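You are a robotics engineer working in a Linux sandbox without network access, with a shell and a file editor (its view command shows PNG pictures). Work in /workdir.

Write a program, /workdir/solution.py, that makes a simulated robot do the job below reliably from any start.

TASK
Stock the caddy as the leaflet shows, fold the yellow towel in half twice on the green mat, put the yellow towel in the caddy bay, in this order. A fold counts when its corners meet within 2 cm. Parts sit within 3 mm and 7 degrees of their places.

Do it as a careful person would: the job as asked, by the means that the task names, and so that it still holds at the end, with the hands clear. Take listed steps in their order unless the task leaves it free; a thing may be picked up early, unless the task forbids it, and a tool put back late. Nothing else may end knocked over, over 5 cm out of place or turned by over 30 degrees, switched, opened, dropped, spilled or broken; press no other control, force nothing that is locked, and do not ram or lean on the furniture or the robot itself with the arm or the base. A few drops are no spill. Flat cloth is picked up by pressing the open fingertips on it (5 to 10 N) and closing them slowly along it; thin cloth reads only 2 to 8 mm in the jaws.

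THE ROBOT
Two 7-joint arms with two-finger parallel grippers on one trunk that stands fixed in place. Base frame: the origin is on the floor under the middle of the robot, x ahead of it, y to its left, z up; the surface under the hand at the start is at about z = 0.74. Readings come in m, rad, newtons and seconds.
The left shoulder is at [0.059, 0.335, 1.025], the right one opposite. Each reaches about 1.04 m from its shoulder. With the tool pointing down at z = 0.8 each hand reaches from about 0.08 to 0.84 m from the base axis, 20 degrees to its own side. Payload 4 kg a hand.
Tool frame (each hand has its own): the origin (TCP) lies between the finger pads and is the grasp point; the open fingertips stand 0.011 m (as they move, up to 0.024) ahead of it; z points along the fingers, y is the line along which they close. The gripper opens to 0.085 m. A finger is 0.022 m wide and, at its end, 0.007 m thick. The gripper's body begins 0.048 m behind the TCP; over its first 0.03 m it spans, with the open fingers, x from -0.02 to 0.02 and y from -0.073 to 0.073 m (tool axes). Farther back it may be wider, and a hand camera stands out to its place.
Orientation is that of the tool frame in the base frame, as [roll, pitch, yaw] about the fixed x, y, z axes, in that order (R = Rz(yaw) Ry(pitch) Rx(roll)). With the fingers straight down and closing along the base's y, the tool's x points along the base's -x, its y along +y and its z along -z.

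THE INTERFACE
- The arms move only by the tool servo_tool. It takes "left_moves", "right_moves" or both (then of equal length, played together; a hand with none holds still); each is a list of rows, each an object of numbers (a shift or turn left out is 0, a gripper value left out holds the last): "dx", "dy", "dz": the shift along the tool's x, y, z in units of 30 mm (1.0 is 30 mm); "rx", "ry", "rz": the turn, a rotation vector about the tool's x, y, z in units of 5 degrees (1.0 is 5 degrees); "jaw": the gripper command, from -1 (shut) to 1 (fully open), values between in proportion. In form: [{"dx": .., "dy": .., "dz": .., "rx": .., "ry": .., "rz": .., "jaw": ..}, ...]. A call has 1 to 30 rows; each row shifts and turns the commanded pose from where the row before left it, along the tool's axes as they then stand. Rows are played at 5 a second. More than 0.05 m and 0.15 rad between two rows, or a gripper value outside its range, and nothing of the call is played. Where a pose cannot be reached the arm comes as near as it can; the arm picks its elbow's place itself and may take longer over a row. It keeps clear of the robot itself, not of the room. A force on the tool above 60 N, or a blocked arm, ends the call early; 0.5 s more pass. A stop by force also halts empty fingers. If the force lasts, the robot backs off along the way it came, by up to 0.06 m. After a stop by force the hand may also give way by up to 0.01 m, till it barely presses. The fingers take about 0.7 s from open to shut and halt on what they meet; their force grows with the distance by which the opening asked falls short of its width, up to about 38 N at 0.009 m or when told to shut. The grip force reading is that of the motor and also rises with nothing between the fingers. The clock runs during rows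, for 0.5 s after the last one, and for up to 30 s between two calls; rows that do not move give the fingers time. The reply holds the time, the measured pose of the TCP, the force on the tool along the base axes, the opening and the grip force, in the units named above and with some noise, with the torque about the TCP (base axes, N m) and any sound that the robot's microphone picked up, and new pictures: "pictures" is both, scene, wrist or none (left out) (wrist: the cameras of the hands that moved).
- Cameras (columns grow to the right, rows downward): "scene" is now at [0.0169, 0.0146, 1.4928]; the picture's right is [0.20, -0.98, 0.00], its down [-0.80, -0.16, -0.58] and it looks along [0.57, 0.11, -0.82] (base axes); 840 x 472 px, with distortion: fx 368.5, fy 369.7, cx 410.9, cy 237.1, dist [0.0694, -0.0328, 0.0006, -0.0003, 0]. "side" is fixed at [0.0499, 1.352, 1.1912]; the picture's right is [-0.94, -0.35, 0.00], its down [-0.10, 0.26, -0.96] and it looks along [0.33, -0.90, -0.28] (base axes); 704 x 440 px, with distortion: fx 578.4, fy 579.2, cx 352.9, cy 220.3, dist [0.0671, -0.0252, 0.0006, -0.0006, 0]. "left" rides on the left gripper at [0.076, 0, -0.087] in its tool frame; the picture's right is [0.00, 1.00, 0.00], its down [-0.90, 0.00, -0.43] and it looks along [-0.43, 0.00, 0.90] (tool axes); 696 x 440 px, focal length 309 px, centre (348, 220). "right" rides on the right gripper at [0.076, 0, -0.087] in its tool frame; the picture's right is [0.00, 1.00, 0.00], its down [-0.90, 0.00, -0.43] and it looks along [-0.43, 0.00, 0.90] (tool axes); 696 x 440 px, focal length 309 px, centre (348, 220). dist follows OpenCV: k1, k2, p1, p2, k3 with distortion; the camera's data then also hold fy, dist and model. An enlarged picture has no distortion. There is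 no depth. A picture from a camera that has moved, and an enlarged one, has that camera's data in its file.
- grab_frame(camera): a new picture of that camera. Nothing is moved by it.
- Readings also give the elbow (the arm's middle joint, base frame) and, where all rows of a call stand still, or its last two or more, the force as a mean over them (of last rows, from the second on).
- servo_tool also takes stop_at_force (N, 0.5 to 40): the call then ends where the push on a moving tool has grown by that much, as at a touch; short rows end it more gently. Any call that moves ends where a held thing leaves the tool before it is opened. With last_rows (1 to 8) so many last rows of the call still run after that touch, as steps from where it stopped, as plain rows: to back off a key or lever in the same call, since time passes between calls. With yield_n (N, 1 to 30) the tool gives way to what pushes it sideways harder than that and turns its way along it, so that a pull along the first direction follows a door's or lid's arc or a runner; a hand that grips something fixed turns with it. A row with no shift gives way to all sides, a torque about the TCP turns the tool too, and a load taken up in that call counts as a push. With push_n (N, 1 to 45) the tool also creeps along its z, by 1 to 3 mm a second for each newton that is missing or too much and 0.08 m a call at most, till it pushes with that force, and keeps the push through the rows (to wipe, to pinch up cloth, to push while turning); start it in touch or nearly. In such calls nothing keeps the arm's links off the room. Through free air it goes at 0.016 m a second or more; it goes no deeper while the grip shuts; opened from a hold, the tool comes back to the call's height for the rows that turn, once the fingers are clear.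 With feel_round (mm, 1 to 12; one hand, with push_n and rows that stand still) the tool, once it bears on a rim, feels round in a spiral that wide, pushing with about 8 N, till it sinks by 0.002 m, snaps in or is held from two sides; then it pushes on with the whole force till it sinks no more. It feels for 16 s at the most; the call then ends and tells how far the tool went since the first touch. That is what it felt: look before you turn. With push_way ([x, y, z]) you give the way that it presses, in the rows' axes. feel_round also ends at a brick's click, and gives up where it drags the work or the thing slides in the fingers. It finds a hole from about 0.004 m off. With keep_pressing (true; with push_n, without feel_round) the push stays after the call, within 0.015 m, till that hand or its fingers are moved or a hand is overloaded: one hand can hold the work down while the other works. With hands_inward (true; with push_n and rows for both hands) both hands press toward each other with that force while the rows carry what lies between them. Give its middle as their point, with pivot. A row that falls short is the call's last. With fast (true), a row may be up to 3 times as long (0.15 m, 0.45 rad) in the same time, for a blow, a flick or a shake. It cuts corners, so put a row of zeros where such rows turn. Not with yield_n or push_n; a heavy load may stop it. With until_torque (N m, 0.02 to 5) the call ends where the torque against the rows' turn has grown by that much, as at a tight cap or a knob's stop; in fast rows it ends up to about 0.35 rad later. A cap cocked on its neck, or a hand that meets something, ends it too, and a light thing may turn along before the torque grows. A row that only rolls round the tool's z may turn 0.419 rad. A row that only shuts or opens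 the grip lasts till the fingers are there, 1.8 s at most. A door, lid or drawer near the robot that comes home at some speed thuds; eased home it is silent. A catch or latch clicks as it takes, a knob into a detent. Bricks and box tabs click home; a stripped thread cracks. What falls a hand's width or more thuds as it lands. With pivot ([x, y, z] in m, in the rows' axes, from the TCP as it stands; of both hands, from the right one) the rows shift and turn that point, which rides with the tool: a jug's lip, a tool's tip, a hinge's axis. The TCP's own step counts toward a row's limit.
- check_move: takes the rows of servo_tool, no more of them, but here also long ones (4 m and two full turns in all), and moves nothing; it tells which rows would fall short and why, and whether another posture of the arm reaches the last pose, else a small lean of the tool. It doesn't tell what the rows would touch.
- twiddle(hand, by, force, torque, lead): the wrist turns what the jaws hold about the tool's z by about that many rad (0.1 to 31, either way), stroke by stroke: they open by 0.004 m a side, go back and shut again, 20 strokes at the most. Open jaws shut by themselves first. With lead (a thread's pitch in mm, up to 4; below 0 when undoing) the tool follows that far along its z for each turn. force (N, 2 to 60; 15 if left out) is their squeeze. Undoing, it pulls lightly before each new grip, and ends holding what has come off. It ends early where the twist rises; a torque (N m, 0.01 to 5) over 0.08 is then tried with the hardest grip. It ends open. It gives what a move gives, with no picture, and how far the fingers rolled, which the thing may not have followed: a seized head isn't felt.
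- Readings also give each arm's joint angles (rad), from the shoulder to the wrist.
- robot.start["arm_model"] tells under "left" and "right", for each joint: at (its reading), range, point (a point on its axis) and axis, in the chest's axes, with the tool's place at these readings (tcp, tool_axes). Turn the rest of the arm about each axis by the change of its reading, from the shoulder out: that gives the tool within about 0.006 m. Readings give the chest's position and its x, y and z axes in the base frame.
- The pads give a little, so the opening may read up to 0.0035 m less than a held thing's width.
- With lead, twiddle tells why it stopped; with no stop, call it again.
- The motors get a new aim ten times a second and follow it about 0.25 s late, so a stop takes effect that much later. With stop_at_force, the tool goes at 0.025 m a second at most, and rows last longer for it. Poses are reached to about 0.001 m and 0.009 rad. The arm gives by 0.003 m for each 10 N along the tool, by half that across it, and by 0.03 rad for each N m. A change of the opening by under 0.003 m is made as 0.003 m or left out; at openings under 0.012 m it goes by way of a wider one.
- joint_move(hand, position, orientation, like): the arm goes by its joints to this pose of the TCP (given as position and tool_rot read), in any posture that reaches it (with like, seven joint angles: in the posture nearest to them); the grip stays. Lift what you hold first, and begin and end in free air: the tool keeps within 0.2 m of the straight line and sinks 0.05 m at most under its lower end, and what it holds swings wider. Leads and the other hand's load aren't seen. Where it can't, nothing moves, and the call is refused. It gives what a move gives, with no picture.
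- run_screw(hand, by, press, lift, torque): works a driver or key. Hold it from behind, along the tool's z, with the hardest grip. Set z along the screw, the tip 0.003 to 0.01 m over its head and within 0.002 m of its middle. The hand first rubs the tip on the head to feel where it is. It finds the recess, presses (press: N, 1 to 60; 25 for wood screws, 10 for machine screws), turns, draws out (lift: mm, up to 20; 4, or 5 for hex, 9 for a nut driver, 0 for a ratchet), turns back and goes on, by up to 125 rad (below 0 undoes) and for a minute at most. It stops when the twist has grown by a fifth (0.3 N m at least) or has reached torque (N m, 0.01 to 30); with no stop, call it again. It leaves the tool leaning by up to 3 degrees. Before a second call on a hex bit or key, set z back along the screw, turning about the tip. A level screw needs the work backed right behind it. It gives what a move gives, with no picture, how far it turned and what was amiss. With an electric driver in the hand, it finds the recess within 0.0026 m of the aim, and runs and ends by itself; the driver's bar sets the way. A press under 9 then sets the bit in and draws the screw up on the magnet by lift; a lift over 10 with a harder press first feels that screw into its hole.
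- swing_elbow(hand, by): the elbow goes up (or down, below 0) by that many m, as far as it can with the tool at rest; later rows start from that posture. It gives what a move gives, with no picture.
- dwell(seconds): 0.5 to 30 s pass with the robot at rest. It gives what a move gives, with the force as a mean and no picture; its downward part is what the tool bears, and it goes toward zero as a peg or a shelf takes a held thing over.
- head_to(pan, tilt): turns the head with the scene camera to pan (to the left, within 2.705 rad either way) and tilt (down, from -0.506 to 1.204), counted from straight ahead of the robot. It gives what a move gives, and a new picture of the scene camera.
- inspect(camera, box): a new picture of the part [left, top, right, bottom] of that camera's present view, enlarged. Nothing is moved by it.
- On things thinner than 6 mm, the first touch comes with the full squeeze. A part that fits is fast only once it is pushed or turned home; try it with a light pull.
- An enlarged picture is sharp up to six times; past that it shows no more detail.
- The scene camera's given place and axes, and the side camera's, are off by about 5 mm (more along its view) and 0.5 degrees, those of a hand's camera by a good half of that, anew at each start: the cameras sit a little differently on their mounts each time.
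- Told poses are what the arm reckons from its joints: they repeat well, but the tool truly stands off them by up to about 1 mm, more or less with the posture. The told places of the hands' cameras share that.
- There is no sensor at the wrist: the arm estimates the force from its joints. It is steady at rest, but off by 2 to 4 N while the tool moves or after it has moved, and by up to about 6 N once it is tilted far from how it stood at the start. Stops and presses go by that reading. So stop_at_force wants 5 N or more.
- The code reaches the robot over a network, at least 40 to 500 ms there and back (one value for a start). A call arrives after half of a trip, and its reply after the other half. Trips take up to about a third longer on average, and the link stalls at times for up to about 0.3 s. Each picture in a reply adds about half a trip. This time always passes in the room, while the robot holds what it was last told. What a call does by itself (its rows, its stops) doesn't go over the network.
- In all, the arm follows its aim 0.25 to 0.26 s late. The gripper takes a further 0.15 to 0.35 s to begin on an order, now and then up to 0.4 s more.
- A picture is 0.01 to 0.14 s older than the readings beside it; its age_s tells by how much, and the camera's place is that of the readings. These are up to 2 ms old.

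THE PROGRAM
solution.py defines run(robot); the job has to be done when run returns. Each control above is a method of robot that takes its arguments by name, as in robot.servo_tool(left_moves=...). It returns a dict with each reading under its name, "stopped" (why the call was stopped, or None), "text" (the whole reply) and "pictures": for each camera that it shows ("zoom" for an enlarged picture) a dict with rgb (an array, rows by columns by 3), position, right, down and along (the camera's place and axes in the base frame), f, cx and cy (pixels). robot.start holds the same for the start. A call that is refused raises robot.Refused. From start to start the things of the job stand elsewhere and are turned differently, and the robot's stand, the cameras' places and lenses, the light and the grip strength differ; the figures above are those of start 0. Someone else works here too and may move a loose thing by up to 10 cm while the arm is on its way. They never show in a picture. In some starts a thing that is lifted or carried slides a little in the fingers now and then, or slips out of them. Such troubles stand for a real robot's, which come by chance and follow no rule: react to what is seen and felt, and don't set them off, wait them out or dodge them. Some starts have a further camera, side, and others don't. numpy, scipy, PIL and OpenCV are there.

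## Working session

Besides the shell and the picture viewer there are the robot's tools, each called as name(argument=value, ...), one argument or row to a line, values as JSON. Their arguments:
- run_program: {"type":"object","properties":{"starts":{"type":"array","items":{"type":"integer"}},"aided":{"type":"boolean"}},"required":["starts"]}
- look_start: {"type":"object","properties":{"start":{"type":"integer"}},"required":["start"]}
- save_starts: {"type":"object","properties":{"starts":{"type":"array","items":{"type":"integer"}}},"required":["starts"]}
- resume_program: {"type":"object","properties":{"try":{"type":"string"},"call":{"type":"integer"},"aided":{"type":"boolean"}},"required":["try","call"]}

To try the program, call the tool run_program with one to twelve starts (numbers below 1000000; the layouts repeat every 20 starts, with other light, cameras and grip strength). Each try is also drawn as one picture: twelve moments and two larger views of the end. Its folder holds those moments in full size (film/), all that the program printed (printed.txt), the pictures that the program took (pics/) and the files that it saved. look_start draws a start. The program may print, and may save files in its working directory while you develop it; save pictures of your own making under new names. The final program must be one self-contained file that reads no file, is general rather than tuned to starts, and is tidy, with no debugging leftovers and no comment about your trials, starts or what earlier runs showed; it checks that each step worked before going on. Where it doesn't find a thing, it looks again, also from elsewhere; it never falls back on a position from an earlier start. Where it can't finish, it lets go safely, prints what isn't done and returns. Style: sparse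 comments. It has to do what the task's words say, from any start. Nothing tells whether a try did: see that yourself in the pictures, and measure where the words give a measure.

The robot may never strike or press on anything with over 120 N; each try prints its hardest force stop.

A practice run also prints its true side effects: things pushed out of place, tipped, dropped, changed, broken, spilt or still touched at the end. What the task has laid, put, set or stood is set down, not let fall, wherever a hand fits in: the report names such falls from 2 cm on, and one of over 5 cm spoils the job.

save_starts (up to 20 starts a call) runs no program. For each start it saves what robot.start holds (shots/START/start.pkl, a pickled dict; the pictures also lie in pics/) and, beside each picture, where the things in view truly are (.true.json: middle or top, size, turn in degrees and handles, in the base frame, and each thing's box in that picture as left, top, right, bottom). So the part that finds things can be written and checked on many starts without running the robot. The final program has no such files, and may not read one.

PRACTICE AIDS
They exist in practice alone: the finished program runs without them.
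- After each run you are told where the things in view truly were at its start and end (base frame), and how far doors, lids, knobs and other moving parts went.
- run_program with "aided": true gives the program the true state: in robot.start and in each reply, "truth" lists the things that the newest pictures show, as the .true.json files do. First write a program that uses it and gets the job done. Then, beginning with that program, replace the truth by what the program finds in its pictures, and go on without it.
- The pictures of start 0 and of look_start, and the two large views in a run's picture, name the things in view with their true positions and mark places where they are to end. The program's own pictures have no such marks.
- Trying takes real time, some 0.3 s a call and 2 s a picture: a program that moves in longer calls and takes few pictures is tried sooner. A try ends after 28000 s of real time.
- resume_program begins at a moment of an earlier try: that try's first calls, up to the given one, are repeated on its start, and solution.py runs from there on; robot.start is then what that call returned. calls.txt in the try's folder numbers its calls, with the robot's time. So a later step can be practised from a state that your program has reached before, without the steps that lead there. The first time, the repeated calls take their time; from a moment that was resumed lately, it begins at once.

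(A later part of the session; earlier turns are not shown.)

```bash
cd /workdir; cat src/towel.py
```

```text
X, Y = np.eye(2)
SHUT_TIP = 0.024
SKEW = 0.25
BITE = 0.042
ROLL = 0.011
LEANS = sorted((l for l in np.mgrid[-1.12:1.13:0.07, -1.12:1.13:0.07].reshape(2, -1).T if norm(l) < 1.13), key=norm)
SIDE_LEANS = np.array([0, 0.05, -0.05, 0.1, -0.1, 0.15, -0.15, 0.2, -0.2, 0.3, -0.3, 0.45, -0.45, 0.6, -0.6, 0.8, -0.8])


class Lost(Exception):
    """The towel left a hand, or the hands could not follow."""


class Grip:
    """A pinch with one fingertip set down at xy and the other w farther along closing.

    Level fingertips on the cloth take the top layer alone. Tilted, the first one ploughs in from outside an edge and takes every layer.
    """

    def __init__(self, xy, closing, w, tilt=0.0):
        self.xy, self.closing, self.w, self.tilt = xy, closing, w, tilt

    def pose(self):
        R = down(self.yaw, self.tilt * self.closing + self.side * heading(self.yaw))
        across = R[:, 1] * np.sign(R[:2, 1] @ self.closing)
        return at(self.xy, MAT + 0.0065 * self.tilt + 0.011 * abs(np.sin(self.side))) + self.w / 2 * across - tip(self.w) * R[:, 2], R

    def heeled(self, w, height, dip=0.004):
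        """The pose at opening w with the second fingertip at this height, and the first one lower by up to dip."""
        R = down(self.yaw, dip / ((self.w if dip > 0 else w) + 0.007) * self.closing + self.side * heading(self.yaw))
        across = R[:, 1] * np.sign(R[:2, 1] @ self.closing)
        return at(self.xy + self.w * self.closing, MAT + height + 0.011 * abs(np.sin(self.side))) - w / 2 * across - tip(w) * R[:, 2], R

    def ways(self, hand, posts, swing=0.0, cost=0.0, side_cost=1.0):
        """Copies for each yaw and side lean in which the hand can pinch so and then turn by swing."""
        found = []
        for yaw in bearing(self.closing) + np.array([1, -1]) * np.pi / 2:
            r = roll(hand, self.xy, yaw)
            if abs(r) > 2.7 or abs(r + swing) > 2.7 - 0.3 * min(abs(swing), 1):
                continue
            for side in SIDE_LEANS:
                way = copy.copy(self)
                way.yaw, way.side, way.cost = yaw, side, cost + side_cost * abs(side) + 0.02 * abs(r) + max(0, abs(r) - 2.4)
                p, R = way.pose()
                if in_reach(hand, p, R, 0.02) and in_reach(hand, p + 0.07 * UP, R, 0.02) and gap_to_posts(hand_balls(p, R, self.w), posts) > 0.005:
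                    way.balls = np.r_[hand_balls(p, R, self.w), arm_balls(hand, p, R)]
                    found.append(way)
        return found


def best_pair(lefts, rights):
    """The cheapest grips that keep the two arms apart, and their cost."""
    for f, g in sorted(itertools.product(lefts, rights), key=lambda t: t[0].cost + t[1].cost)[:2000]:
        if gap_between(f.balls, g.balls) > 0.025:
            return {"left": f, "right": g}, f.cost + g.cost
    return None, np.inf


def foot(cloth, grip, tip_xy):
    """Where the first fingertip goes for a grip at this tip of the outline."""
    if grip.tilt:
        return cloth.edge_before(tip_xy + 0.014 * grip.inward, grip.closing) - 0.005 * grip.closing
    return cloth.foothold(tip_xy, grip.closing, grip.w) - grip.w / 2 * grip.closing


def tip_grips(cloth, i, closing, slack, on_top, hand, posts, swing=0.0):
    """Ways to pinch point i of the outline, closing up to slack off this direction."""
    found = []
    for off in np.radians(np.arange(-90, 91, 15)):
        grip = Grip(None, heading(bearing(closing) + off), BITE, 0.0 if on_top else 0.06)
        if abs(off) < slack and grip.closing @ cloth.inward(i) > 0.3:
            grip.tip, grip.inward = cloth.rim[i], cloth.inward(i)
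            grip.xy = foot(cloth, grip, grip.tip)
            found += grip.ways(hand, posts, swing, 0.5 * abs(off), 0.4 if on_top else 1.0)
    return found


def posture(hand, xy, height, yaw, posts, lean=(0.0, 0.0)):
    """The pose with the shut fingertips here, leaning by as little as reach and the things on the table ask."""
    for extra in LEANS + LEANS[:1]:
        R = down(yaw, extra + lean)
        p = at(xy, MAT + height + 0.011 * np.sin(norm(extra))) - SHUT_TIP * R[:, 2]
        if in_reach(hand, p, R) and gap_to_posts(hand_balls(p, R, 0.02)[4:], posts) > 0.012:
            break
    return p, R


class Bar:
    """Both hands with the towel between them, as the ends of a level bar that points from the right hand to the left."""

    def __init__(self, job):
        self.job, self.posts = job, job.posts()
        self.measure()
        self.yaws = {h: yaw_lean(job.rot(h))[0] - self.angle for h in HANDS}

    def measure(self):
        left, right = (self.job.fingertips(h)[:2] for h in HANDS)
        self.middle, self.length, self.angle = (left + right) / 2, norm(left - right), bearing(left - right)

    def poses(self, xy, height, angle, length):
        for apart, way in itertools.product(np.arange(0, 0.6, 0.05), (unit(heading(angle) + Y), Y)):
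            poses = {h: posture(h, xy + s * length / 2 * heading(angle), height, self.yaws[h] + angle, self.posts, -s * apart * way) for h, s in zip(HANDS, (1, -1))}
            if gap_between(*(np.r_[hand_balls(*poses[h], 0.02), arm_balls(h, *poses[h])] for h in HANDS)) > 0.02:
                break
        return poses

    def go(self, *stops, angle=None, length=None, speed=0.12, strict=True, **options):
        """Through these stops, each a middle and a height over the mat; the angle and the length change on the way to the first."""
        self.measure()
        angle, length = self.angle + (0 if angle is None else wrap(angle - self.angle)), length or self.length
        now = np.r_[self.middle, self.job.fingertips("left")[2] - MAT, self.angle, self.length]
        steps = []
        for xy, height in stops:
            goal = np.r_[xy, height, angle, length]
            n = int(max(norm((goal - now)[:3]) / 0.1, abs((goal - now)[3]) / 0.3)) + 1
            steps += [self.poses(q[:2], *q[2:]) for q in np.linspace(now, goal, n + 1)[1:]]
            now = goal
        self.job.go({h: [s[h] for s in steps] for h in HANDS}, speed, **options)
        self.measure()
        short = not options and max(norm(self.job.pos(h) - steps[-1][h][0]) for h in HANDS) > 0.01
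        if strict and (short or not all(map(self.job.holds_cloth, HANDS))):
            log("LOST", short, [self.job.width(h) for h in HANDS])
            raise Lost

    def lay(self, end, way, drop, graze, low, angle, speed=0.08, strict=True):
        """Draws the cloth, which hangs by drop, down along way until the fingertips are at end; first its tail skims along for graze."""
        start = end - (drop - 0.02 + graze) * way
        self.go((start, drop + 0.03), angle=angle, speed=speed + 0.02, strict=strict)
        self.go((start, drop + 0.006), (start + graze * way, drop - 0.022), (end - 0.03 * way, low + 0.022), (end, low), speed=speed, strict=strict)


class Spreader(Bench):
    """Gets the towel to lie flat on the mat."""

    def fingertips(self, hand):
        return self.pos(hand) + SHUT_TIP * self.rot(hand)[:, 2]

    def holds_cloth(self, hand):
        return self.jaw[hand] < -0.99 and self.width(hand) > 0.0003

    def aside(self, hand):
        p = np.array([min(self.mat[0], 0.45), self.mat[1] + 0.45 * np.sign(SHOULDER[hand][1]), 1.05])
        return p, down(outward(hand, p) + np.pi)

    def make_room(self, hand):
        other = HANDS[hand == "left"]
        if norm(self.pos(other) - self.aside(other)[0]) > 0.02:
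            self.go({other: [self.leaning(other, at(self.pos(other), max(self.pos(other)[2], 0.96))), self.aside(other)]}, speed=0.24)

    def survey_towel(self):
        way = heading(outward("left", self.mat))
        if min(self.pos(h)[2] for h in HANDS) < 0.9:
            self.rise(HANDS)
        self.go({"left": [(at(self.mat - 0.125 * way, 1.16), down(bearing(-way), 0.42 * way), MAX_OPEN)], "right": [(*self.aside("right"), 0.04)]}, speed=0.24)
        self.view = self.look("left")
        return Cloth(self.view, self.mat, Plan(self.mat, 0.36, 0.0015, MAT + 0.003))

    def close_look(self, hand, xy, half):
        return Cloth(self.look(hand), self.mat, Plan(xy, half, 0.001, MAT + 0.002))

    def hover(self, grips, w=None):
        poses = {h: grip.pose() for h, grip in grips.items()}
        high = {h: at(p[:2] + 0.06 * (len(grips) - 1) * np.sign(SHOULDER[h][1]) * Y, 0.95) for h, (p, R) in poses.items()}
        self.go({h: [(high[h], reaching(h, high[h], *yaw_lean(R)), w or grips[h].w), (p + 0.07 * UP, R)] for h, (p, R) in poses.items()}, speed=0.22)
        if max(norm(self.pos(h) - p - 0.07 * UP) for h, (p, R) in poses.items()) > 0.006:
            log("NOT THERE")
            raise Lost

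    def gather(self, grips):
        """Presses the fingertips on the cloth and draws it up into a ridge between them."""
        poses = {h: grip.pose() for h, grip in grips.items()}
        if self.go({h: [(p + 0.03 * UP, R), (p + 0.007 * UP,)] for h, (p, R) in poses.items()}, speed=0.1)["stopped"]:
            raise Lost
        rows = {}
        for h, grip in grips.items():
            widths = np.linspace(grip.w, 0.014, 6)
            slide = bool(grip.tilt) * np.sign(poses[h][1][:2, 1] @ grip.closing) * (widths[0] - widths[1]) / 2 / 0.03
            rows[h] = [{"jaw": self.jaw[h]}] * 4 + [{"dy": slide, "jaw": 2 * w / MAX_OPEN - 1} for w in widths[1:]]
        self.play(rows, push_n=5)
        log("   down", [round(1000 * (self.fingertips(h)[2] - MAT), 1) for h in grips], [round(self.force(h)[2], 1) for h in grips], [grips[h].side for h in grips])

    def nip(self, grips, least=0.0):
        self.go({h: [(self.pos(h) + z / 1000 * UP, None, 0.0) for z in (1, 1.5, 2, 2.5, 3, 3.5, 4, 6, 12, 20, 28)] for h in grips})
        self.check_hold(grips, least)

    def check_hold(self, grips, least=0.0):
        log("   pinched", [self.width(h) for h in grips])
        if not all(map(self.holds_cloth, grips)) or self.width("left") < least:
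            self.go({h: [(self.pos(h) - 0.02 * UP,)] for h in grips}, speed=0.1)
            self.let_go({h: -grip.closing for h, grip in grips.items()}, 0.02, 0.03)
            raise Lost

    def pinch(self, grips):
        self.gather(grips)
        self.nip(grips)

    def pinch_tips(self, grips):
        self.hover(grips)
        for h, grip in grips.items():
            close = self.close_look(h, grip.tip, 0.1)
            found = [xy for xy in (close.farthest(-grip.inward, grip.tip, reach) for reach in (0.02, 0.05)) if xy is not None]
            if not found:
                cv2.imwrite("notip%02d.jpg" % self.round, self.look(h).rgb[:, :, ::-1])
            if not found:
                log("NO TIP")
                self.let_go_at.append(grip.tip)
                raise Lost
            grip.xy = foot(close, grip, found[0])
        self.pinch(grips)

    def rise(self, hands):
        self.go({h: [self.leaning(h, at(self.pos(h)[:2] + k * np.sign(SHOULDER[h][1]) * Y, max(self.pos(h)[2], z))) for k, z in ((0.015, 0.88), (0.06, 0.96))] for h in hands})

    def let_go(self, ways, w, sweep, rise=True):
        """Opens toward each hand's way and strokes on along it, so that the pinched ridge lies down flat."""
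        start = {h: self.pos(h) for h in ways}
        self.go({h: [(start[h] + at(way * w * k / 4, 0), None, w * k / 2) for k in (1, 2)] + [(None,)] * 2 for h, way in ways.items()})
        self.go({h: [self.leaning(h, start[h] + at(way * (w / 2 + k * sweep), z)) for k, z in ((1, 0), (1.3, 0.05))] for h, way in ways.items()}, speed=0.06)
        self.let_go_at = [p[:2] for p in start.values()]
        if rise:
            self.rise(ways)

    def shake_out(self, cloth, on_top):
        """Hangs the towel from one outlying point and draws it down across the mat, which leaves a corner at its tail."""
        tips = sorted(cloth.tips(), key=lambda t: -0.05 * t[1] - norm(cloth.rim[t[0]] - cloth.centre) - self.dice.normal(0, 0.01))
        posts = self.posts()
        for i, _ in tips:
            grips = tip_grips(cloth, i, cloth.inward(i), 1.2, on_top, "left", posts)
            if grips:
                break
        else:
            raise Unfinished("the towel is out of reach")
        grip = min(grips, key=lambda g: g.cost)
        drawing("it%02d" % self.round, self.view, cloth, [grip.tip])
        self.pinch_tips({"left": grip})
        way, start = unit((0.6, 0.8)), self.mat - 0.15
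        stops = ((start, 0.46), (start, 0.42), (start + 0.36 * way, 0.07), (start + 0.42 * way, 0.01))
        path = [posture("left", xy, height, bearing(way) + np.pi / 2, posts) for xy, height in stops]
        self.go({"left": [posture("left", self.fingertips("left"), height, grip.yaw, posts) for height in (0.15, 0.36)] + path[:1]})
        self.go({"left": path[1:]}, speed=0.12)
        self.let_go({"left": way}, 0.03, 0.02)

    def pair_grips(self, cloth, i, j, on_top):
        """The best grips at these two points of the outline and the way to lay the towel out from them, with their cost."""
        best = (np.inf, None, None)
        for ends, way in (((i, j), X), ((j, i), -X)):
            swing = wrap(np.pi / 2 - bearing(cloth.rim[ends[0]] - cloth.rim[ends[1]]))
            if abs(swing) < 2.0:
                closing = left_of(cloth.rim[j] - cloth.rim[i])
                grips, cost = best_pair(*(tip_grips(cloth, k, closing, 1.6, on_top(k), h, self.posts(), swing) for h, k in zip(HANDS, ends)))
                best = min(best, (0.04 * cost + 0.005 * abs(swing) + 0.025 * (way[0] < 0), grips, way), key=lambda b: b[0])
        return best

    def choose_pair(self, cloth):
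        """Grips at two points that likely lie on one edge of the towel, the way to lay it, and whether these are its corners."""
        like = dict(cloth.tips())
        pairs = [(i, j) for i in like for j in like if i != j]
        for i in [i for i in like if like[i] > 0.2]:
            after, before = cloth.legs(i)
            pairs += [(i, after), (before, i)]
        options = []
        for i, j in pairs:
            d, stray, q = norm(cloth.rim[i] - cloth.rim[j]), cloth.stray(i, j), [like.get(k, 0.0) for k in (i, j)]
            stale = sum(norm(cloth.rim[k] - xy) < 0.07 for k in (i, j) for xy in self.let_go_at)
            if d > 0.11 and (j - i) % len(cloth.rim) < len(cloth.rim) / 2:
                score = 0.12 * sum(np.sqrt(q)) + 0.5 * min(d, 0.62 - d) - (2 - 1.5 * np.sqrt(min(q))) * stray - 0.06 * stale
                options.append((score + self.dice.normal(0, 0.002 * min(self.flips, 12)), i, j, cloth.area > 0.7 * AREA and 0.275 < d < 0.335 and stray < 0.015))

        def layered(k):
            return cloth.area < 0.6 * AREA and like.get(k, 0) > 0.2 and min(norm(cloth.rim[e] - cloth.rim[k]) for e in cloth.legs(k)) > 0.12

        best = (0.09, None, None, False)
        for score, i, j, clean in sorted(options)[::-1]:
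            if score > best[0]:
                cost, grips, way = self.pair_grips(cloth, i, j, layered)
                best = max(best, (score - cost, grips, way, clean), key=lambda b: b[0])
        log("   best %.3f" % best[0], best[2:])
        return best[1:]

    def lay_out(self, bar, way=X, length=None, drop=0.305):
        """Lays whatever hangs from the hands down along way."""
        x = self.mat[0]
        start, end = (max(x - 0.25, 0.28), min(x + 0.16, 0.77)) if way[0] > 0 else (min(x + 0.21, 0.83), x - 0.17)
        self.laid, self.ironed = way, []
        bar.go((bar.middle, 0.36), length=length, strict=False)
        bar.lay(np.array([end, self.mat[1] - 0.01]), way, drop, abs(end - start) - drop + 0.02, 0.006, np.pi / 2, 0.11, False)
        self.let_go({h: way for h in HANDS}, 0.016, 0.03)

    def spread(self, cloth, grips, way, taut):
        self.pinch_tips(grips)
        bar = Bar(self)
        extent = np.abs((cloth.rim - grips["left"].tip) @ left_of(unit(grips["left"].tip - grips["right"].tip))).max()
        bar.go((bar.middle, 0.16), (bar.middle, 0.36), length=bar.length - 0.004, speed=0.15)
        if not taut:
            bar.go((np.array([max(self.mat[0] - 0.19, 0.3), self.mat[1]]), 0.37), angle=np.pi / 2, speed=0.15)
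            bar.go((bar.middle, 0.37), length=0.44, stop_at_force=5)
            log("   taut", mm(bar.length))
        self.lay_out(bar, way, bar.length - 0.006 * (not taut), np.clip(extent - 0.02, 0.278, 0.305) if cloth.area > 0.85 * AREA else 0.305)

    def iron(self, hand, grip):
        """One fingertip holds the cloth while the other strokes outward over the rim, which turns over whatever is folded in there."""
        pose = lambda w, height: grip.heeled(w, height, -0.0006)
        self.make_room(hand)
        if not self.fly(hand, *pose(0.012, 0.05), 0.012):
            raise Lost
        self.move(hand, *pose(0.012, 0.004), speed=0.08)
        self.go({hand: [(*pose(w, 0.004), w) for w in np.r_[[0.012] * 3, np.linspace(0.012, grip.w, 9)]] + [(None,)] * 2}, push_n=6)
        log("   ironed", hand, round(1000 * (self.pos(hand)[2] - tip(grip.w) - MAT), 1), round(self.force(hand)[2], 1), grip.side)
        above = self.pos(hand) + 0.05 * UP
        if self.move(hand, above, speed=0.1)["stopped"]:
            self.move(hand, above, speed=0.1)

    def smooth(self, cloth):
        """Irons out the corners that were held last, where the outline stays short of them; False if there is nothing left to try."""
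        posts, done = self.posts(), []
        for lack, xy, out in cloth.lacks(self.laid):
            xy = cloth.lane(xy, out) if 0.009 < lack < 0.045 and (xy - cloth.centre) @ self.laid > 0 else None
            tried = [before for p, before in self.ironed if xy is not None and norm(p - xy) < 0.06]
            if xy is None or tried and lack > tried[-1] - 0.004 or len(tried) > 1:
                continue
            ways = [(way.cost + 0.1 * (h == "right"), h, way) for h in HANDS for way in Grip(xy + 0.026 * out, -out, 0.082).ways(h, posts) if abs(way.side) < 0.5]
            log("   lane", mm(lack), mm(xy - cloth.centre), out.round(1), len(ways), len(tried))
            if ways and (xy + 0.026 * out)[0] > self.mat[0] - MAT_HALF[0]:
                _, hand, way = min(ways, key=lambda w: w[0])
                self.iron(hand, way)
                done.append((xy, lack))
        self.ironed += done
        return bool(done)

    def flatten(self, cloth, folded):
        """One step toward a flat towel; a folded one is opened by the top layer at its open edge, which faces left."""
        self.flips += 1
        if folded:
            (_, grips, way), taut = self.pair_grips(cloth, *(np.argmax(cloth.rim @ (s, 1)) for s in (1, -1)), lambda k: True), False
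        else:
            grips, way, taut = self.choose_pair(cloth) if self.let_go_at else (None, None, False)
        if grips:
            drawing("it%02d" % self.round, self.view, cloth, [g.tip for g in grips.values()])
            self.spread(cloth, grips, way, taut)
        else:
            self.shake_out(cloth, folded or self.round and self.dice.random() < 0.4)

    def recover(self):
        """Puts down whatever the hands still hold and lifts them clear."""
        if any(map(self.holds_cloth, HANDS)):
            held = [h for h in HANDS if self.jaw[h] < -0.99]
            if len(held) == 2:
                return self.lay_out(Bar(self))
        self.rise([h for h in HANDS if self.pos(h)[2] < 0.95] or HANDS)


class Folder(Spreader):
    """Folds the flat towel by lifting it along the fold line and laying the hanging halves down on each other."""

    def line_grips(self, quad, swing_to, insets):
        """Top grips at both ends of the line that halves the quad from side to side, closing across that line."""
        a, b, c, d = max((np.roll(quad, k, 0) for k in range(4)), key=lambda q: unit(q[0] + q[1] - q[2] - q[3])[1])
        ends = (a + b) / 2, (c + d) / 2
        swing, closing = wrap(swing_to - bearing(ends[0] - ends[1])), -left_of(unit(ends[0] - ends[1]))
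        ways = [Grip(xy + inset * unit(quad.mean(0) - xy) - 0.022 * closing, closing, 0.044).ways(h, self.posts(), swing, side_cost=10.0 if h == "left" else 1.0)
                for h, xy, inset in zip(HANDS, ends, insets)]
        return best_pair(*ways)[0]

    def centre_grip(self, hand, grip, inset, length=0.0):
        """Moves a hovering grip to the middle of its edge; what the edge lacks of length is rucked up at its far end."""
        inward = left_of(grip.closing) * (-1 if hand == "left" else 1)
        xy = grip.xy + grip.w / 2 * grip.closing
        cloth = self.close_look(hand, xy, 0.2)
        if not cloth.found:
            raise Lost
        edge = xy - inward * cloth.reach(xy, -inward, np.outer(np.linspace(-0.025, 0.025, 6), grip.closing))
        ahead, behind = (cloth.reach(edge, s * grip.closing, np.outer(np.linspace(0.012, 0.05, 8), inward)) for s in (1, -1))
        middle = edge + inset * inward + (ahead - behind + max(length - ahead - behind, 0) * grip.closing[0]) / 2 * grip.closing
        log("   centre", hand, "moved", mm([(middle - xy) @ grip.closing, (middle - xy) @ inward]), "edge", mm(ahead + behind))
        if abs((middle - xy) @ grip.closing) > 0.025 or norm(middle - xy) > 0.045:
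            raise Lost
        grip.xy = middle - grip.w / 2 * grip.closing

    def drag(self, shifts):
        """Sets the hovering fingertips down on the top layer and draws it along."""
        rows = {}
        for h, shift in shifts.items():
            still = {"jaw": self.jaw[h]}
            rows[h] = [still] * 4 + [dict(still, **dict(zip(("dx", "dy", "dz"), self.rot(h).T @ at(shift, 0) / 4 / 0.03)))] * 4
        self.play(rows, push_n=4)
        log("   dragged", [(round(1000 * (self.fingertips(h)[2] - MAT), 1), round(self.force(h)[2], 1)) for h in shifts])
        self.go({h: [(self.pos(h) + 0.03 * UP,)] for h in shifts}, speed=0.1)

    def first_fold(self, grips):
        self.hover(grips)
        length = max(SIDES, key=lambda side: abs(side - norm(grips["left"].xy - grips["right"].xy) - 0.042))
        for h in HANDS:
            self.centre_grip(h, grips[h], 0.021, length)
        aims(self, grips)
        self.pinch(grips)
        bar, way, drop = Bar(self), -left_of(heading(SKEW)), length / 2 - 0.017
        end = np.array([np.clip(0.56, self.mat[0] - 0.02, self.mat[0] + 0.04), self.mat[1] - 0.12])
        bar.go((bar.middle, drop + 0.03), speed=0.1)
        bar.lay(end, way, drop, 0.16, 0.008, SKEW)
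        spots = {h: (self.pos(h) - at(0.025 * way, 0), self.rot(h)) for h in HANDS}
        self.let_go({h: way for h in HANDS}, 0.016, 0.025, False)
        gaps(self, "fold1", way, heading(SKEW), True)
        self.go({h: [(p + 0.04 * UP, R), (p,)] for h, (p, R) in spots.items()}, speed=0.1)
        self.drag({h: ROLL * way for h in HANDS})
        self.rise(HANDS)
        gaps(self, "rolled", way, heading(SKEW), True)

    def second_fold(self, grips, length):
        self.hover(grips)
        self.centre_grip("left", grips["left"], -0.005)
        zoom(self, "left", "zb%02d" % self.round)
        self.centre_grip("right", grips["right"], 0.011)
        aims(self, grips)
        self.gather(grips)
        p, inward = self.pos("left"), at(-0.025 * left_of(grips["left"].closing), 0)
        self.go({"left": [(p + 0.005 * UP,), (p + 0.03 * UP, None, 0.034), (p + inward + 0.03 * UP,)]}, speed=0.08)
        zoom(self, "left", "zg%02d" % self.round)
        self.move("left", p + inward + 0.004 * UP, speed=0.06)
        self.nip(grips, 0.0026)
        bar, drop = Bar(self), length / 2 - 0.017
        end = np.array([placed(self.caddy, BAY)[0] - 0.004, self.mat[1] - 0.14])
        bar.go((bar.middle, drop + 0.03), speed=0.1)
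        bar.lay(end, -Y, drop, 0.1, 0.011, 0.0)
        self.let_go({h: -Y for h in HANDS}, 0.02, 0.0)
        gaps(self, "fold2", -Y, X, True)

    def clamp(self, grips):
        """The inner fingertip holds the layers down while the outer one ploughs in under their edge."""
        self.go({h: [g.heeled(g.w, z) for z in (0.035, 0.01)] for h, g in grips.items()}, speed=0.1)
        paths = {}
        for h, g in grips.items():
            widths = np.linspace(g.w, 0.014, 6)
            paths[h] = [(*g.heeled(g.w, 0.01), g.w)] * 4 + [(*g.heeled(v, 0.01), w) for v, w in zip(widths, [*widths[1:], 0.014])]
        self.go(paths, push_n=5)
        steps = ((0, 0.5), (2, 1), (4, 1.5), (4, 1.5), (4, 2), (4, 2), (4, 6), (4, 12))
        self.go({h: [(self.pos(h) + at(k * g.closing, z) / 1000, None, 0.0) for k, z in steps] for h, g in grips.items()})
        zoom(self, "left", "zc%02d" % self.round)
        self.check_hold(grips)

    def take_square(self, cloth):
        """Grips the folded towel near both ends of its closed edge, which faces the caddy."""
        quad, lanes = cloth.quad(), np.linspace(-0.01, 0.01, 3)
        k = np.argmin((quad + np.roll(quad, -1, 0))[:, 1])
        along = unit(quad[(k + 1) % 4] - quad[k])
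        inward = left_of(along)
        front = cloth.centre - (cloth.reach(cloth.centre, -inward, np.outer(lanes, along)) - 0.025) * inward

        def toe(cloth, hand):
            side, inset = (along, 0.021) if hand == "left" else (-along, 0.017)
            xy = front + side * (cloth.reach(front, side, np.outer(lanes, inward)) - inset)
            return xy - inward * (cloth.reach(xy, -inward, np.outer(0.7 * lanes, along)) + 0.007)

        grips, _ = best_pair(*(Grip(toe(cloth, h), inward, w, 0.15).ways(h, self.posts(), 0.6) for h, w in zip(HANDS, (0.037, 0.035))))
        if not grips:
            raise Lost
        log("   clamp", [(round(g.yaw, 2), g.side) for g in grips.values()])
        self.hover(grips)
        for h, grip in grips.items():
            close = Cloth(self.look(h), self.mat, Plan(cloth.centre, 0.14, 0.001, MAT + 0.005))
            if not close.found or norm(toe(close, h) - grip.xy) > 0.02:
                raise Lost
            log("   toe moved", mm([(toe(close, h) - grip.xy) @ inward, (toe(close, h) - grip.xy) @ along]))
            grip.xy = toe(close, h)
        self.clamp(grips)

    def carry(self, cloth):
        """Draws the folded towel over the caddy's wall into the bay; its tail never hangs free, which would shift the layers."""
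        self.take_square(cloth)
        bar = Bar(self)
        stops = [(placed(self.caddy, BAY + (-0.002, y)), height) for y, height in ((0.19, 0.045), (0.14, 0.072), (0.09, 0.075), (0.0, 0.055), (-0.055, 0.016))]
        bar.go(*stops[:3], angle=self.caddy[2], speed=0.07)
        hanging(self)
        bar.go(*stops[3:], speed=0.07)
        self.let_go({h: -left_of(heading(self.caddy[2])) for h in HANDS}, 0.02, 0.0)
        gaps(self, "bay", -Y, X, True)

    def fold(self):
        self.dice, self.let_go_at, self.laid, self.ironed, self.flips = np.random.default_rng(0), [], X, [], 0
        folds = 0
        for self.round in range(ROUNDS):
            cloth = self.survey_towel()
            if not cloth.found:
                raise Unfinished("the towel was not found")
            quad, (short, stray), share = cloth.quad(), cloth.flaws(), cloth.area / AREA
            lack = [l[0] for l in cloth.lacks(self.laid)] if share > 0.9 else [1.0]
            log("===", self.round, self.state["clock"], "folds", folds, "area %.2f" % share, "box", mm(cloth.box()), "short", mm(np.minimum(short, 1)), "stray", mm(stray), towel(self)["lies_open"], mm(towel(self)["own_corners"]))
            drawing("it%02d" % self.round, self.view, cloth)
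            if share > 0.9:
                state(self, "", cloth)
            if self.state["clock"] > 800:
                return
            done, folds = folds, 0
            try:
                if done:
                    corner_zoom(self, cloth, "cz%02d" % self.round, (1, 1))
                    if done == 1:
                        corner_zoom(self, cloth, "cy%02d" % self.round, (-1, 1))
                if done == 2 and true_gap(self, 2) < 0.021 and self.state["clock"] > 400:
                    folds = 2
                    return self.carry(cloth)
                if done == 1 and true_gap(self, 1) < 0.021:
                    grips = self.line_grips(quad, 0.0, (0.02, 0.011))
                    if grips:
                        folds = 1
                        self.second_fold(grips, cloth.box()[1])
                        folds = 2
                        continue
                flat = share > 0.985 and short.max() < 0.009 and stray < 0.013
                if not flat and share > 0.92 and self.smooth(cloth):
                    continue
                if flat or share > 0.98 and min(max(lack), short.max()) < 0.013 and stray < 0.015:
                    grips = self.line_grips(quad, SKEW, (0.021, 0.021))
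                    if grips:
                        self.first_fold(grips)
                        folds, self.flips = 1, 0
                        continue
                self.flatten(cloth, done > 0)
            except Lost:
                self.recover()
        raise Unfinished("the towel is not folded")
```

```bash
cd /workdir; cat src/cloth.py; cat exp/dbg.py; cat exp/r2.py exp/r3.py exp/s1.py
```

```text
MAT_HALF = np.array([0.22, 0.21])
SIDES = np.array([0.298, 0.326])
AREA = 0.295 * 0.32


def left_of(v):
    return np.array([-v[1], v[0]])


def find_mat(view):
    """The middle of the green mat, and how well it matches."""
    plan = Plan((0.55, 0.2), 0.55, 0.004, MAT)
    rg, _, light = chroma(view.sample(plan.points), 0.6)
    green = np.clip((0.1 - rg) / 0.08, 0, 1) * (light > 15)
    offset = np.abs(Plan((0, 0), 0.26, plan.step, 0).points[..., :2]) - MAT_HALF
    inner, outer = ((offset.max(-1) // 0.03 == k).astype(np.float32) for k in (-1, 0))
    score = cv2.filter2D(green, -1, inner / inner.sum() - outer / outer.sum(), borderType=cv2.BORDER_CONSTANT)
    return plan.points.reshape(-1, 3)[score.argmax(), :2], float(score.max())


class Cloth:
    """The towel's outline on a level plan, anticlockwise in steps of 2 mm; within masks what may belong to it."""

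    def __init__(self, view, mat, plan, within=True):
        self.plan = plan
        around = Plan(mat, 0.19, 0.004, MAT)
        rg, gb, light = chroma(view.sample(around.points), 0.5)
        green = (light > 15) & (rg < np.percentile(rg[light > 15], 10) + 0.06)
        mat_rg, mat_gb = np.median(rg[green]), np.median(gb[green])
        rg, gb, self.light = chroma(view.sample(plan.points))
        rg, gb = rg - mat_rg, gb - mat_gb
        on_mat = (np.abs(plan.points[..., :2] - mat) < MAT_HALF - 0.015).all(-1)
        yellow = (gb > 0.42) & (rg > 0.12) & (rg < 0.65) | on_mat & (rg > 0.18) & (gb > 0.15)
        self.mask = ndimage.binary_fill_holes(largest(closed(opened(yellow & within, 2), 2)))
        self.area = self.mask.sum() * plan.step ** 2
        self.found = self.area > 0.0006
        if not self.found:
            return
        self.depth = ndimage.distance_transform_edt(self.mask) * plan.step
        rim = ndimage.gaussian_filter1d(plan.xy(outline(self.mask)), 1.5, axis=0, mode="wrap")
        if np.sum(rim[:, 0] * np.roll(rim[:, 1], -1) - rim[:, 1] * np.roll(rim[:, 0], -1)) < 0:
            rim = rim[::-1]
        run = np.r_[0, np.cumsum(np.linalg.norm(np.diff(rim, axis=0), axis=1))]
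        self.rim = np.c_[tuple(np.interp(np.arange(0, run[-1], 0.002), run, c) for c in rim.T)]
        self.centre = plan.points[self.mask][:, :2].mean(0)

    def inside(self, xy):
        c = self.plan.cell(xy)
        return ndimage.map_coordinates(self.depth, [c[..., 1], c[..., 0]], order=1)

    def bend(self, k):
        """The left turn of the outline at each point, between chords of k points."""
        a, b = self.rim - np.roll(self.rim, k, 0), np.roll(self.rim, -k, 0) - self.rim
        return np.arctan2(a[:, 0] * b[:, 1] - a[:, 1] * b[:, 0], (a * b).sum(1))

    def tips(self):
        """Points that stick out: index on the outline, and how much each is like a free corner."""
        near, mid, far = self.bend(6), self.bend(14), self.bend(30)
        both = near + mid
        peaks = np.flatnonzero((both == ndimage.maximum_filter1d(both, 21, mode="wrap")) & (both > 0.7))
        odd = ((near - 1.4) ** 2 + (mid - 1.5) ** 2 + (far - 1.55) ** 2) / 0.35 ** 2
        return [(i, float(np.exp(-odd[i] / 2))) for i in peaks]

    def inward(self, i):
        n = len(self.rim)
        return left_of(unit(self.rim[(i + 14) % n] - self.rim[i - 14]))

    def stray(self, i, j):
        """How far the outline from i on to j strays from a straight line."""
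        part = np.roll(self.rim, -i, 0)[:(j - i) % len(self.rim) + 1]
        return float(np.abs((part - part[0]) @ left_of(unit(part[-1] - part[0]))).max())

    def farthest(self, way, near=None, reach=1.0):
        """The point of the outline that lies farthest this way, within reach of near; None if there is none."""
        rim = self.rim[np.linalg.norm(self.rim - (self.centre if near is None else near), axis=1) < reach] if self.found else []
        return rim[np.argmax(rim @ way)] if len(rim) else None

    def edge_before(self, xy, inward):
        """Where a fingertip that slides inward through xy first meets the cloth."""
        along, aside = (self.rim - xy) @ inward, (self.rim - xy) @ left_of(inward)
        lane = (np.abs(aside) < 0.011) & (along > -0.04) & (along < 0.02)
        return xy + inward * (along[lane].min() if lane.any() else -0.008)

    def foothold(self, corner, closing, w):
        """The point nearest to the corner at which both fingertips rest on cloth."""
        grid = corner + np.mgrid[-0.07:0.07:0.002, -0.07:0.07:0.002].reshape(2, -1).T
        tips = np.array([s * (w / 2 + 0.003) * closing + t * left_of(closing) for s in (-1, 1) for t in (-0.007, 0.007)])
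        lack = np.maximum(0.003 - self.inside(grid[:, None] + tips), 0).sum(1)
        return grid[np.argmin(np.linalg.norm(grid - corner, axis=1) + 12 * lack)]

    def legs(self, i):
        """Where the straight stretches of the outline on both sides of point i end."""
        n = len(self.rim)
        reach = [max(k for k in range(5, min(155, n // 2), 5) if k == 5 or self.stray(*(i, (i + s * k) % n)[::s]) < 0.007) for s in (1, -1)]
        return (i + reach[0]) % n, (i - reach[1]) % n

    def quad(self):
        """The corners, anticlockwise, of the four straight lines along the middle parts of the outline's sides."""
        angle = np.radians(cv2.minAreaRect(self.rim.astype(np.float32))[2])
        ends = [np.argmax(self.rim @ heading(angle + np.pi / 4 + k * np.pi / 2)) for k in range(4)]
        lines = []
        for i, j in zip(np.roll(ends, 1), ends):
            n = max((j - i) % len(self.rim), 5)
            vx, vy, x, y = cv2.fitLine(np.roll(self.rim, -i, 0)[n // 8:n - n // 8].astype(np.float32), cv2.DIST_L1, 0, 1e-4, 1e-4).ravel()
            lines.append(np.cross((x, y, 1), (x + vx, y + vy, 1)))
        corners = np.cross(lines, np.roll(lines, -1, 0))
        return corners[:, :2] / (corners[:, 2:] + 1e-12)

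    def flaws(self):
        """How far the outline stays short of each of these corners, and how far it strays from the lines at most."""
        quad = self.quad()
        stray = max(abs(cv2.pointPolygonTest(quad.astype(np.float32), tuple(map(float, p)), True)) for p in self.rim)
        return np.linalg.norm(self.rim - quad[:, None], axis=-1).min(1), stray

    def reach(self, xy, way, lanes):
        """How far the cloth reaches this way from xy, as the median over lanes given by their shifts from xy."""
        found = []
        for shift in lanes:
            d = self.rim - xy - shift
            found += [(d @ way)[np.abs(d @ left_of(way)) < 0.002].max(initial=-1)]
        return float(np.median(found))

    def box(self):
        """The sides of the smallest rectangle round it, short one first."""
        return np.sort(cv2.minAreaRect(self.rim.astype(np.float32))[1])

    def frame(self, way):
        """The corners of the flat towel's rectangle that fits the outline best; where it could slide, it overhangs toward way."""
        base, half, best = np.radians(cv2.minAreaRect(self.rim.astype(np.float32))[2]), SIDES / 2 + 0.001, (-np.inf,)
        for angle in base + np.radians(np.add.outer((0, 90), np.arange(-10, 10.1, 0.5)).ravel()):
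            axes = np.array([heading(angle), left_of(heading(angle))])
            q = self.rim @ axes.T
            low, high = np.percentile(q, (5, 95), axis=0)
            for share in itertools.product((0, 0.5, 1), repeat=2):
                middle = low + half + np.array(share) * (high - low - 2 * half)
                off = (np.abs(q - middle) - half).max(1)
                score = np.mean(np.exp(-(off / 0.004) ** 2) - 30 * np.maximum(off - 0.003, 0)) + 0.1 * np.tanh((middle @ axes - self.centre) @ way / 0.008)
                if score > best[0]:
                    best = score, (middle + half * [(1, 1), (-1, 1), (-1, -1), (1, -1)]) @ axes
        return best[1]

    def lacks(self, way):
        """For each corner of that rectangle: how far the outline stays short of it, where, and in which direction."""
        nearest = [(corner, self.rim[np.linalg.norm(self.rim - corner, axis=1).argmin()]) for corner in self.frame(way)]
        return [(norm(corner - xy) * (self.inside(corner[None])[0] < 0.001), xy, unit(corner - xy)) for corner, xy in nearest]

    def lane(self, xy, out):
        """Where a stroke that runs out near xy crosses the outline, moved aside until it starts well within the cloth."""
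        for shift in sorted(np.arange(-0.03, 0.031, 0.002), key=abs):
            start = xy + shift * left_of(out) - 0.04 * out
            if self.inside(start - np.outer((0, 0.02), out)).min() > 0.016:
                return start + out * self.reach(start, out, np.outer(np.linspace(-0.004, 0.004, 3), left_of(out)))


def log(*a):
    import re
    with open("log.txt", "a") as f:
        print(re.sub(r"np.float64\(([^)]*)\)", r"\1", " ".join(map(str, a))).split("; the commanded")[0], file=f)


def thing(b, name):
    for t in b.state.get("truth", []):
        if t["name"] == name:
            return t


def towel(b):
    return thing(b, "yellow towel")


def mm(v):
    return np.round(np.asarray(v, float) * 1000).astype(int).tolist()


def show(b, tag="", hands=HANDS):
    s = b.state
    log(tag, "t", s["clock"], (s.get("stopped") or "")[:70])
    for h in hands:
        y, l = yaw_lean(b.rot(h))
        log("   ", h, mm(s[h + "_position"]), "yaw %.0f lean %.0f" % (np.degrees(y), np.degrees(norm(l))), "F", s[h + "_force"], "w", s[h + "_gripper_width"], "g", s[h + "_grasp_force"])
    t = towel(b)
    if t:
        log("    towel", mm(t["own_corners"]), t["lies_open"], t["top_z"])


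def snap(b, name, reply, cam):
    cv2.imwrite(name + ".jpg", reply["pictures"][cam]["rgb"][:, :, ::-1])


STARTS = {0: [0.508, 0.193, 1.005], 1: [0.45, 0.095, 1.029], 2: [0.453, 0.084, 1.061], 3: [0.452, 0.084, 1.046], 4: [0.527, 0.132, 0.983], 5: [0.376, 0.025, 1.019], 6: [0.446, 0.108, 1.071], 7: [0.416, 0.197, 1.076], 8: [0.447, 0.108, 1.051], 9: [0.376, 0.011, 0.992], 10: [0.437, 0.143, 1.067], 11: [0.449, 0.097, 1.047], 12: [0.454, 0.074, 1.091], 13: [0.52, 0.159, 1.017], 14: [0.455, 0.068, 1.055], 15: [0.451, 0.093, 1.083], 16: [0.514, 0.176, 1.03], 17: [0.505, 0.2, 1.036], 18: [0.375, 0.033, 1.035], 19: [0.449, 0.097, 1.035]}


def which(robot):
    return min(STARTS, key=lambda k: norm(np.subtract(STARTS[k], robot.start["left_position"])))


def drawing(name, v, c, marks=()):
    im = v.sample(c.plan.points)[:, :, ::-1].copy()
    for p in marks:
        cv2.circle(im, tuple(map(int, c.plan.cell(p))), 5, (255, 0, 0), 2)
    im = im[::-1, ::-1].copy()
    n = c.plan.n - 1
    for i, q in c.tips():
        p = (n - c.plan.cell(c.rim[i])).astype(int)
        cv2.circle(im, tuple(map(int, p)), 3, (0, 0, 255), 1)
        cv2.putText(im, '%d' % (q * 100), (int(p[0]) + 4, int(p[1])), 0, 0.45, (255, 255, 255), 1)
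    im = im[50:-50, 50:-50].copy()
    cv2.putText(im, '%.2f' % (c.area / .09), (320, 16), 0, 0.6, (255, 255, 255), 2)
    cv2.imwrite(name + ".jpg", im)


_note = Body.note


def note(self, reply):
    for line in reply.get("text", "").split("\n"):
        if not line.startswith(("clock", "left_", "right_", "chest", "head", "left joints", "right joints", "taken")) and "times; it has" not in line and "stops so far" not in line and line:
            log("      >", reply.get("clock"), line[:260])
    return _note(self, reply)


Body.note = note


def report(b):
    ts = b.state.get("truth", [])
    c = thing(b, "tractor caddy")
    if c:
        pose = np.r_[c["centre"][:2], np.radians(c["yaw"] + 90)]
        for t in ts:
            if "foot_top_z" in t and t is not c:
                d = local(pose, np.array(t["centre"][:2])) - HOLES[:, :2]
                i = np.argmin(np.linalg.norm(d, axis=1))
                log("TRUE", t["name"][:12], i, mm(d[i]), t["foot_top_z"][0], t["tilt"], t["yaw"] if "spark" in t["name"] else "")


ROUNDS = 40


def nearest_corner(b, p):
    t = towel(b)
    if not t:
        return None
    d = np.array(t["own_corners"])[:, :len(p)] - p
    i = int(np.argmin(np.linalg.norm(d, axis=1)))
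    return i, mm(d[i])


def hanging(b):
    b.note(b.robot.grab_frame(camera="scene"))
    t = towel(b)
    if t:
        log("   hanging", mm(np.array(t["own_corners"]) - [0, 0, MAT]))


def aims(b, grips):
    t = towel(b)
    if t:
        c = np.array(t["own_corners"])[:, :2]
        log("   aims", {h: [(mm((p - g.xy - g.w / 2 * g.closing) @ g.closing), mm((p - g.xy) @ left_of(g.closing))) for p in c] for h, g in grips.items()}, [(round(g.yaw, 2), g.side) for g in grips.values()])


def gaps(b, tag, way, side, fresh=False):
    if fresh:
        b.note(b.robot.grab_frame(camera="scene"))
    t = towel(b)
    if not t:
        return log("   gaps", tag, "no truth")
    c = np.array(t["own_corners"])
    d = np.linalg.norm(c[:, None] - c, axis=-1)
    q = np.c_[c[:, :2] @ way, c[:, :2] @ side, c[:, 2] - MAT]
    if d.max() < 0.1:
        o = np.argsort(q[:, 2])
        log("   gaps", tag, "max", mm(d.max()), [(int(i), mm(q[i] - q[o[0]] * [1, 1, 0])) for i in o])
    else:
        pairs = min((((0, 1), (2, 3)), ((0, 3), (1, 2))), key=lambda p: d[p[0]] + d[p[1]])
        pairs = [sorted(p, key=lambda i: q[i, 2]) for p in sorted(pairs, key=lambda p: -q[p[0], 1])]
        log("   gaps", tag, [((int(i), int(j)), mm(q[j] - q[i])) for i, j in pairs])


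def zoom(b, h, name, box=(98, 60, 598, 380)):
    r = b.note(b.robot.inspect(camera=h, box=list(box)))
    cv2.imwrite(name + ".jpg", r["pictures"]["zoom"]["rgb"][:, :, ::-1])


def corner_zoom(b, cloth, name=None, way=(1, 1)):
    import pickle
    px = b.view.project(at(cloth.farthest(unit(way)) - 0.025 * np.array(way), MAT + 0.005))
    x, y = int(np.clip(px[0], 60, 630)), int(np.clip(px[1], 40, 400))
    r = b.note(b.robot.inspect(camera="left", box=[x - 58, y - 37, x + 58, y + 37]))
    v = View(r["pictures"]["zoom"]).corrected(b.mount["left"])
    name = name or "cz%02d" % b.round
    pickle.dump((r["pictures"]["zoom"], b.mount["left"], towel(b) and towel(b)["own_corners"]), open(name + ".pkl", "wb"))
    cv2.imwrite(name + ".jpg", v.rgb[:, :, ::-1])


def true_gap(b, folds):
    c = np.array(towel(b)["own_corners"])[:, :2]
    d = np.linalg.norm(c[:, None] - c, axis=-1)
    return d.max() if folds == 2 else min(max(d[0, 1], d[2, 3]), max(d[0, 3], d[1, 2]))


def state(b, tag, cloth=None):
    """Per true corner: where it is, how far it is drawn in from the outline's ideal corner, and its height."""
    cloth = cloth or b.survey_towel()
    t = towel(b)
    quad, (short, stray) = cloth.quad(), cloth.flaws()
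    out = []
    for k in np.argsort([wrap(bearing(q - cloth.centre)) for q in quad]):
        q = quad[k]
        name = "nf"[int(q[0] > cloth.centre[0])] + "rl"[int(q[1] > cloth.centre[1])]
        if t:
            c = np.array(t["own_corners"])
            i = np.argmin(np.linalg.norm(c[:, :2] - q, axis=1))
            out.append("%s%d r%d z%d s%d" % (name, i, mm(norm(c[i, :2] - q)), mm(c[i, 2] - MAT), mm(min(short[k], 1))))
    log("  *", tag, "%.2f" % (cloth.area / AREA), mm(cloth.box()), "stray", mm(stray), " | ".join(out))
    return cloth


def corner_pics(b, tag, cloth):
    ims = []
    for q in sorted(cloth.quad(), key=lambda q: wrap(bearing(q - cloth.centre))):
        px = b.view.project(at(q + 0.02 * unit(cloth.centre - q), MAT))
        x, y = int(np.clip(px[0], 60, 630)), int(np.clip(px[1], 40, 400))
        ims.append(cv2.resize(b.robot.inspect(camera="left", box=[x - 58, y - 37, x + 58, y + 37])["pictures"]["zoom"]["rgb"][:, :, ::-1], (420, 268), interpolation=cv2.INTER_AREA))
    cv2.imwrite(tag + ".jpg", np.hstack(ims))


def run(robot):
    b = Folder(robot)
    view = View(robot.start["pictures"]["scene"])
    b.find_caddy()
    guess = b.caddy
    for h in HANDS:
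        b.calibrate(h)
    b.mat = find_mat(view)[0] + (b.caddy - guess)[:2]
    log("cal", [b.mount[h].round(5).tolist() for h in HANDS], b.caddy.round(4).tolist(), b.mat.round(4).tolist())
    b.stocked = list(range(8))
    try:
        b.fold()
    except Unfinished as e:
        log("UNFINISHED", e)
    bay = at(placed(b.caddy, BAY), FLOOR)
    b.park("right")
    b.fly("left", *eye_pose("left", bay, outward("left", bay) + np.pi, 0.2, 0.0), MAX_OPEN)
    cv2.imwrite("it99.jpg", b.look("left").sample(Plan(bay, 0.19, 0.001, 0.75).points)[::-1, ::-1, ::-1])
    gaps(b, "end", X, Y)


class Job(Stocker, Folder):
    pass


def run(robot):
    b = Job(robot)
    view = View(robot.start["pictures"]["scene"])
    b.find_caddy()
    guess = b.caddy
    for h in HANDS:
        b.calibrate(h)
    b.mat = find_mat(view)[0] + (b.caddy - guess)[:2]
    log("cal", [b.mount[h].round(5).tolist() for h in HANDS], b.caddy.round(4).tolist(), b.mat.round(4).tolist())
    try:
        b.stock()
        b.park("right")
        b.note(robot.grab_frame(camera="scene"))
        report(b)
        b.fold()
    except Unfinished as e:
        log("UNFINISHED", e)
    bay = at(placed(b.caddy, BAY), FLOOR)
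    b.park("right")
    b.fly("left", *eye_pose("left", bay, outward("left", bay) + np.pi, 0.2, 0.0), MAX_OPEN)
    cv2.imwrite("it99.jpg", b.look("left").sample(Plan(bay, 0.19, 0.001, 0.75).points)[::-1, ::-1, ::-1])
    gaps(b, "end", X, Y)


def run(robot):
    b = resumed(robot)
    cloth = status(b, 0)
    state(b, "", cloth)
    b.first_fold(b.line_grips(cloth.quad(), SKEW, (0.021, 0.021)))
    cloth = status(b, 1)
    b.second_fold(b.line_grips(cloth.quad(), 0.0, (0.02, 0.011)), cloth.box()[1])
    cloth = status(b, 2)
    corner_zoom(b, cloth)
    b.carry(cloth)
    bay_picture(b)
```

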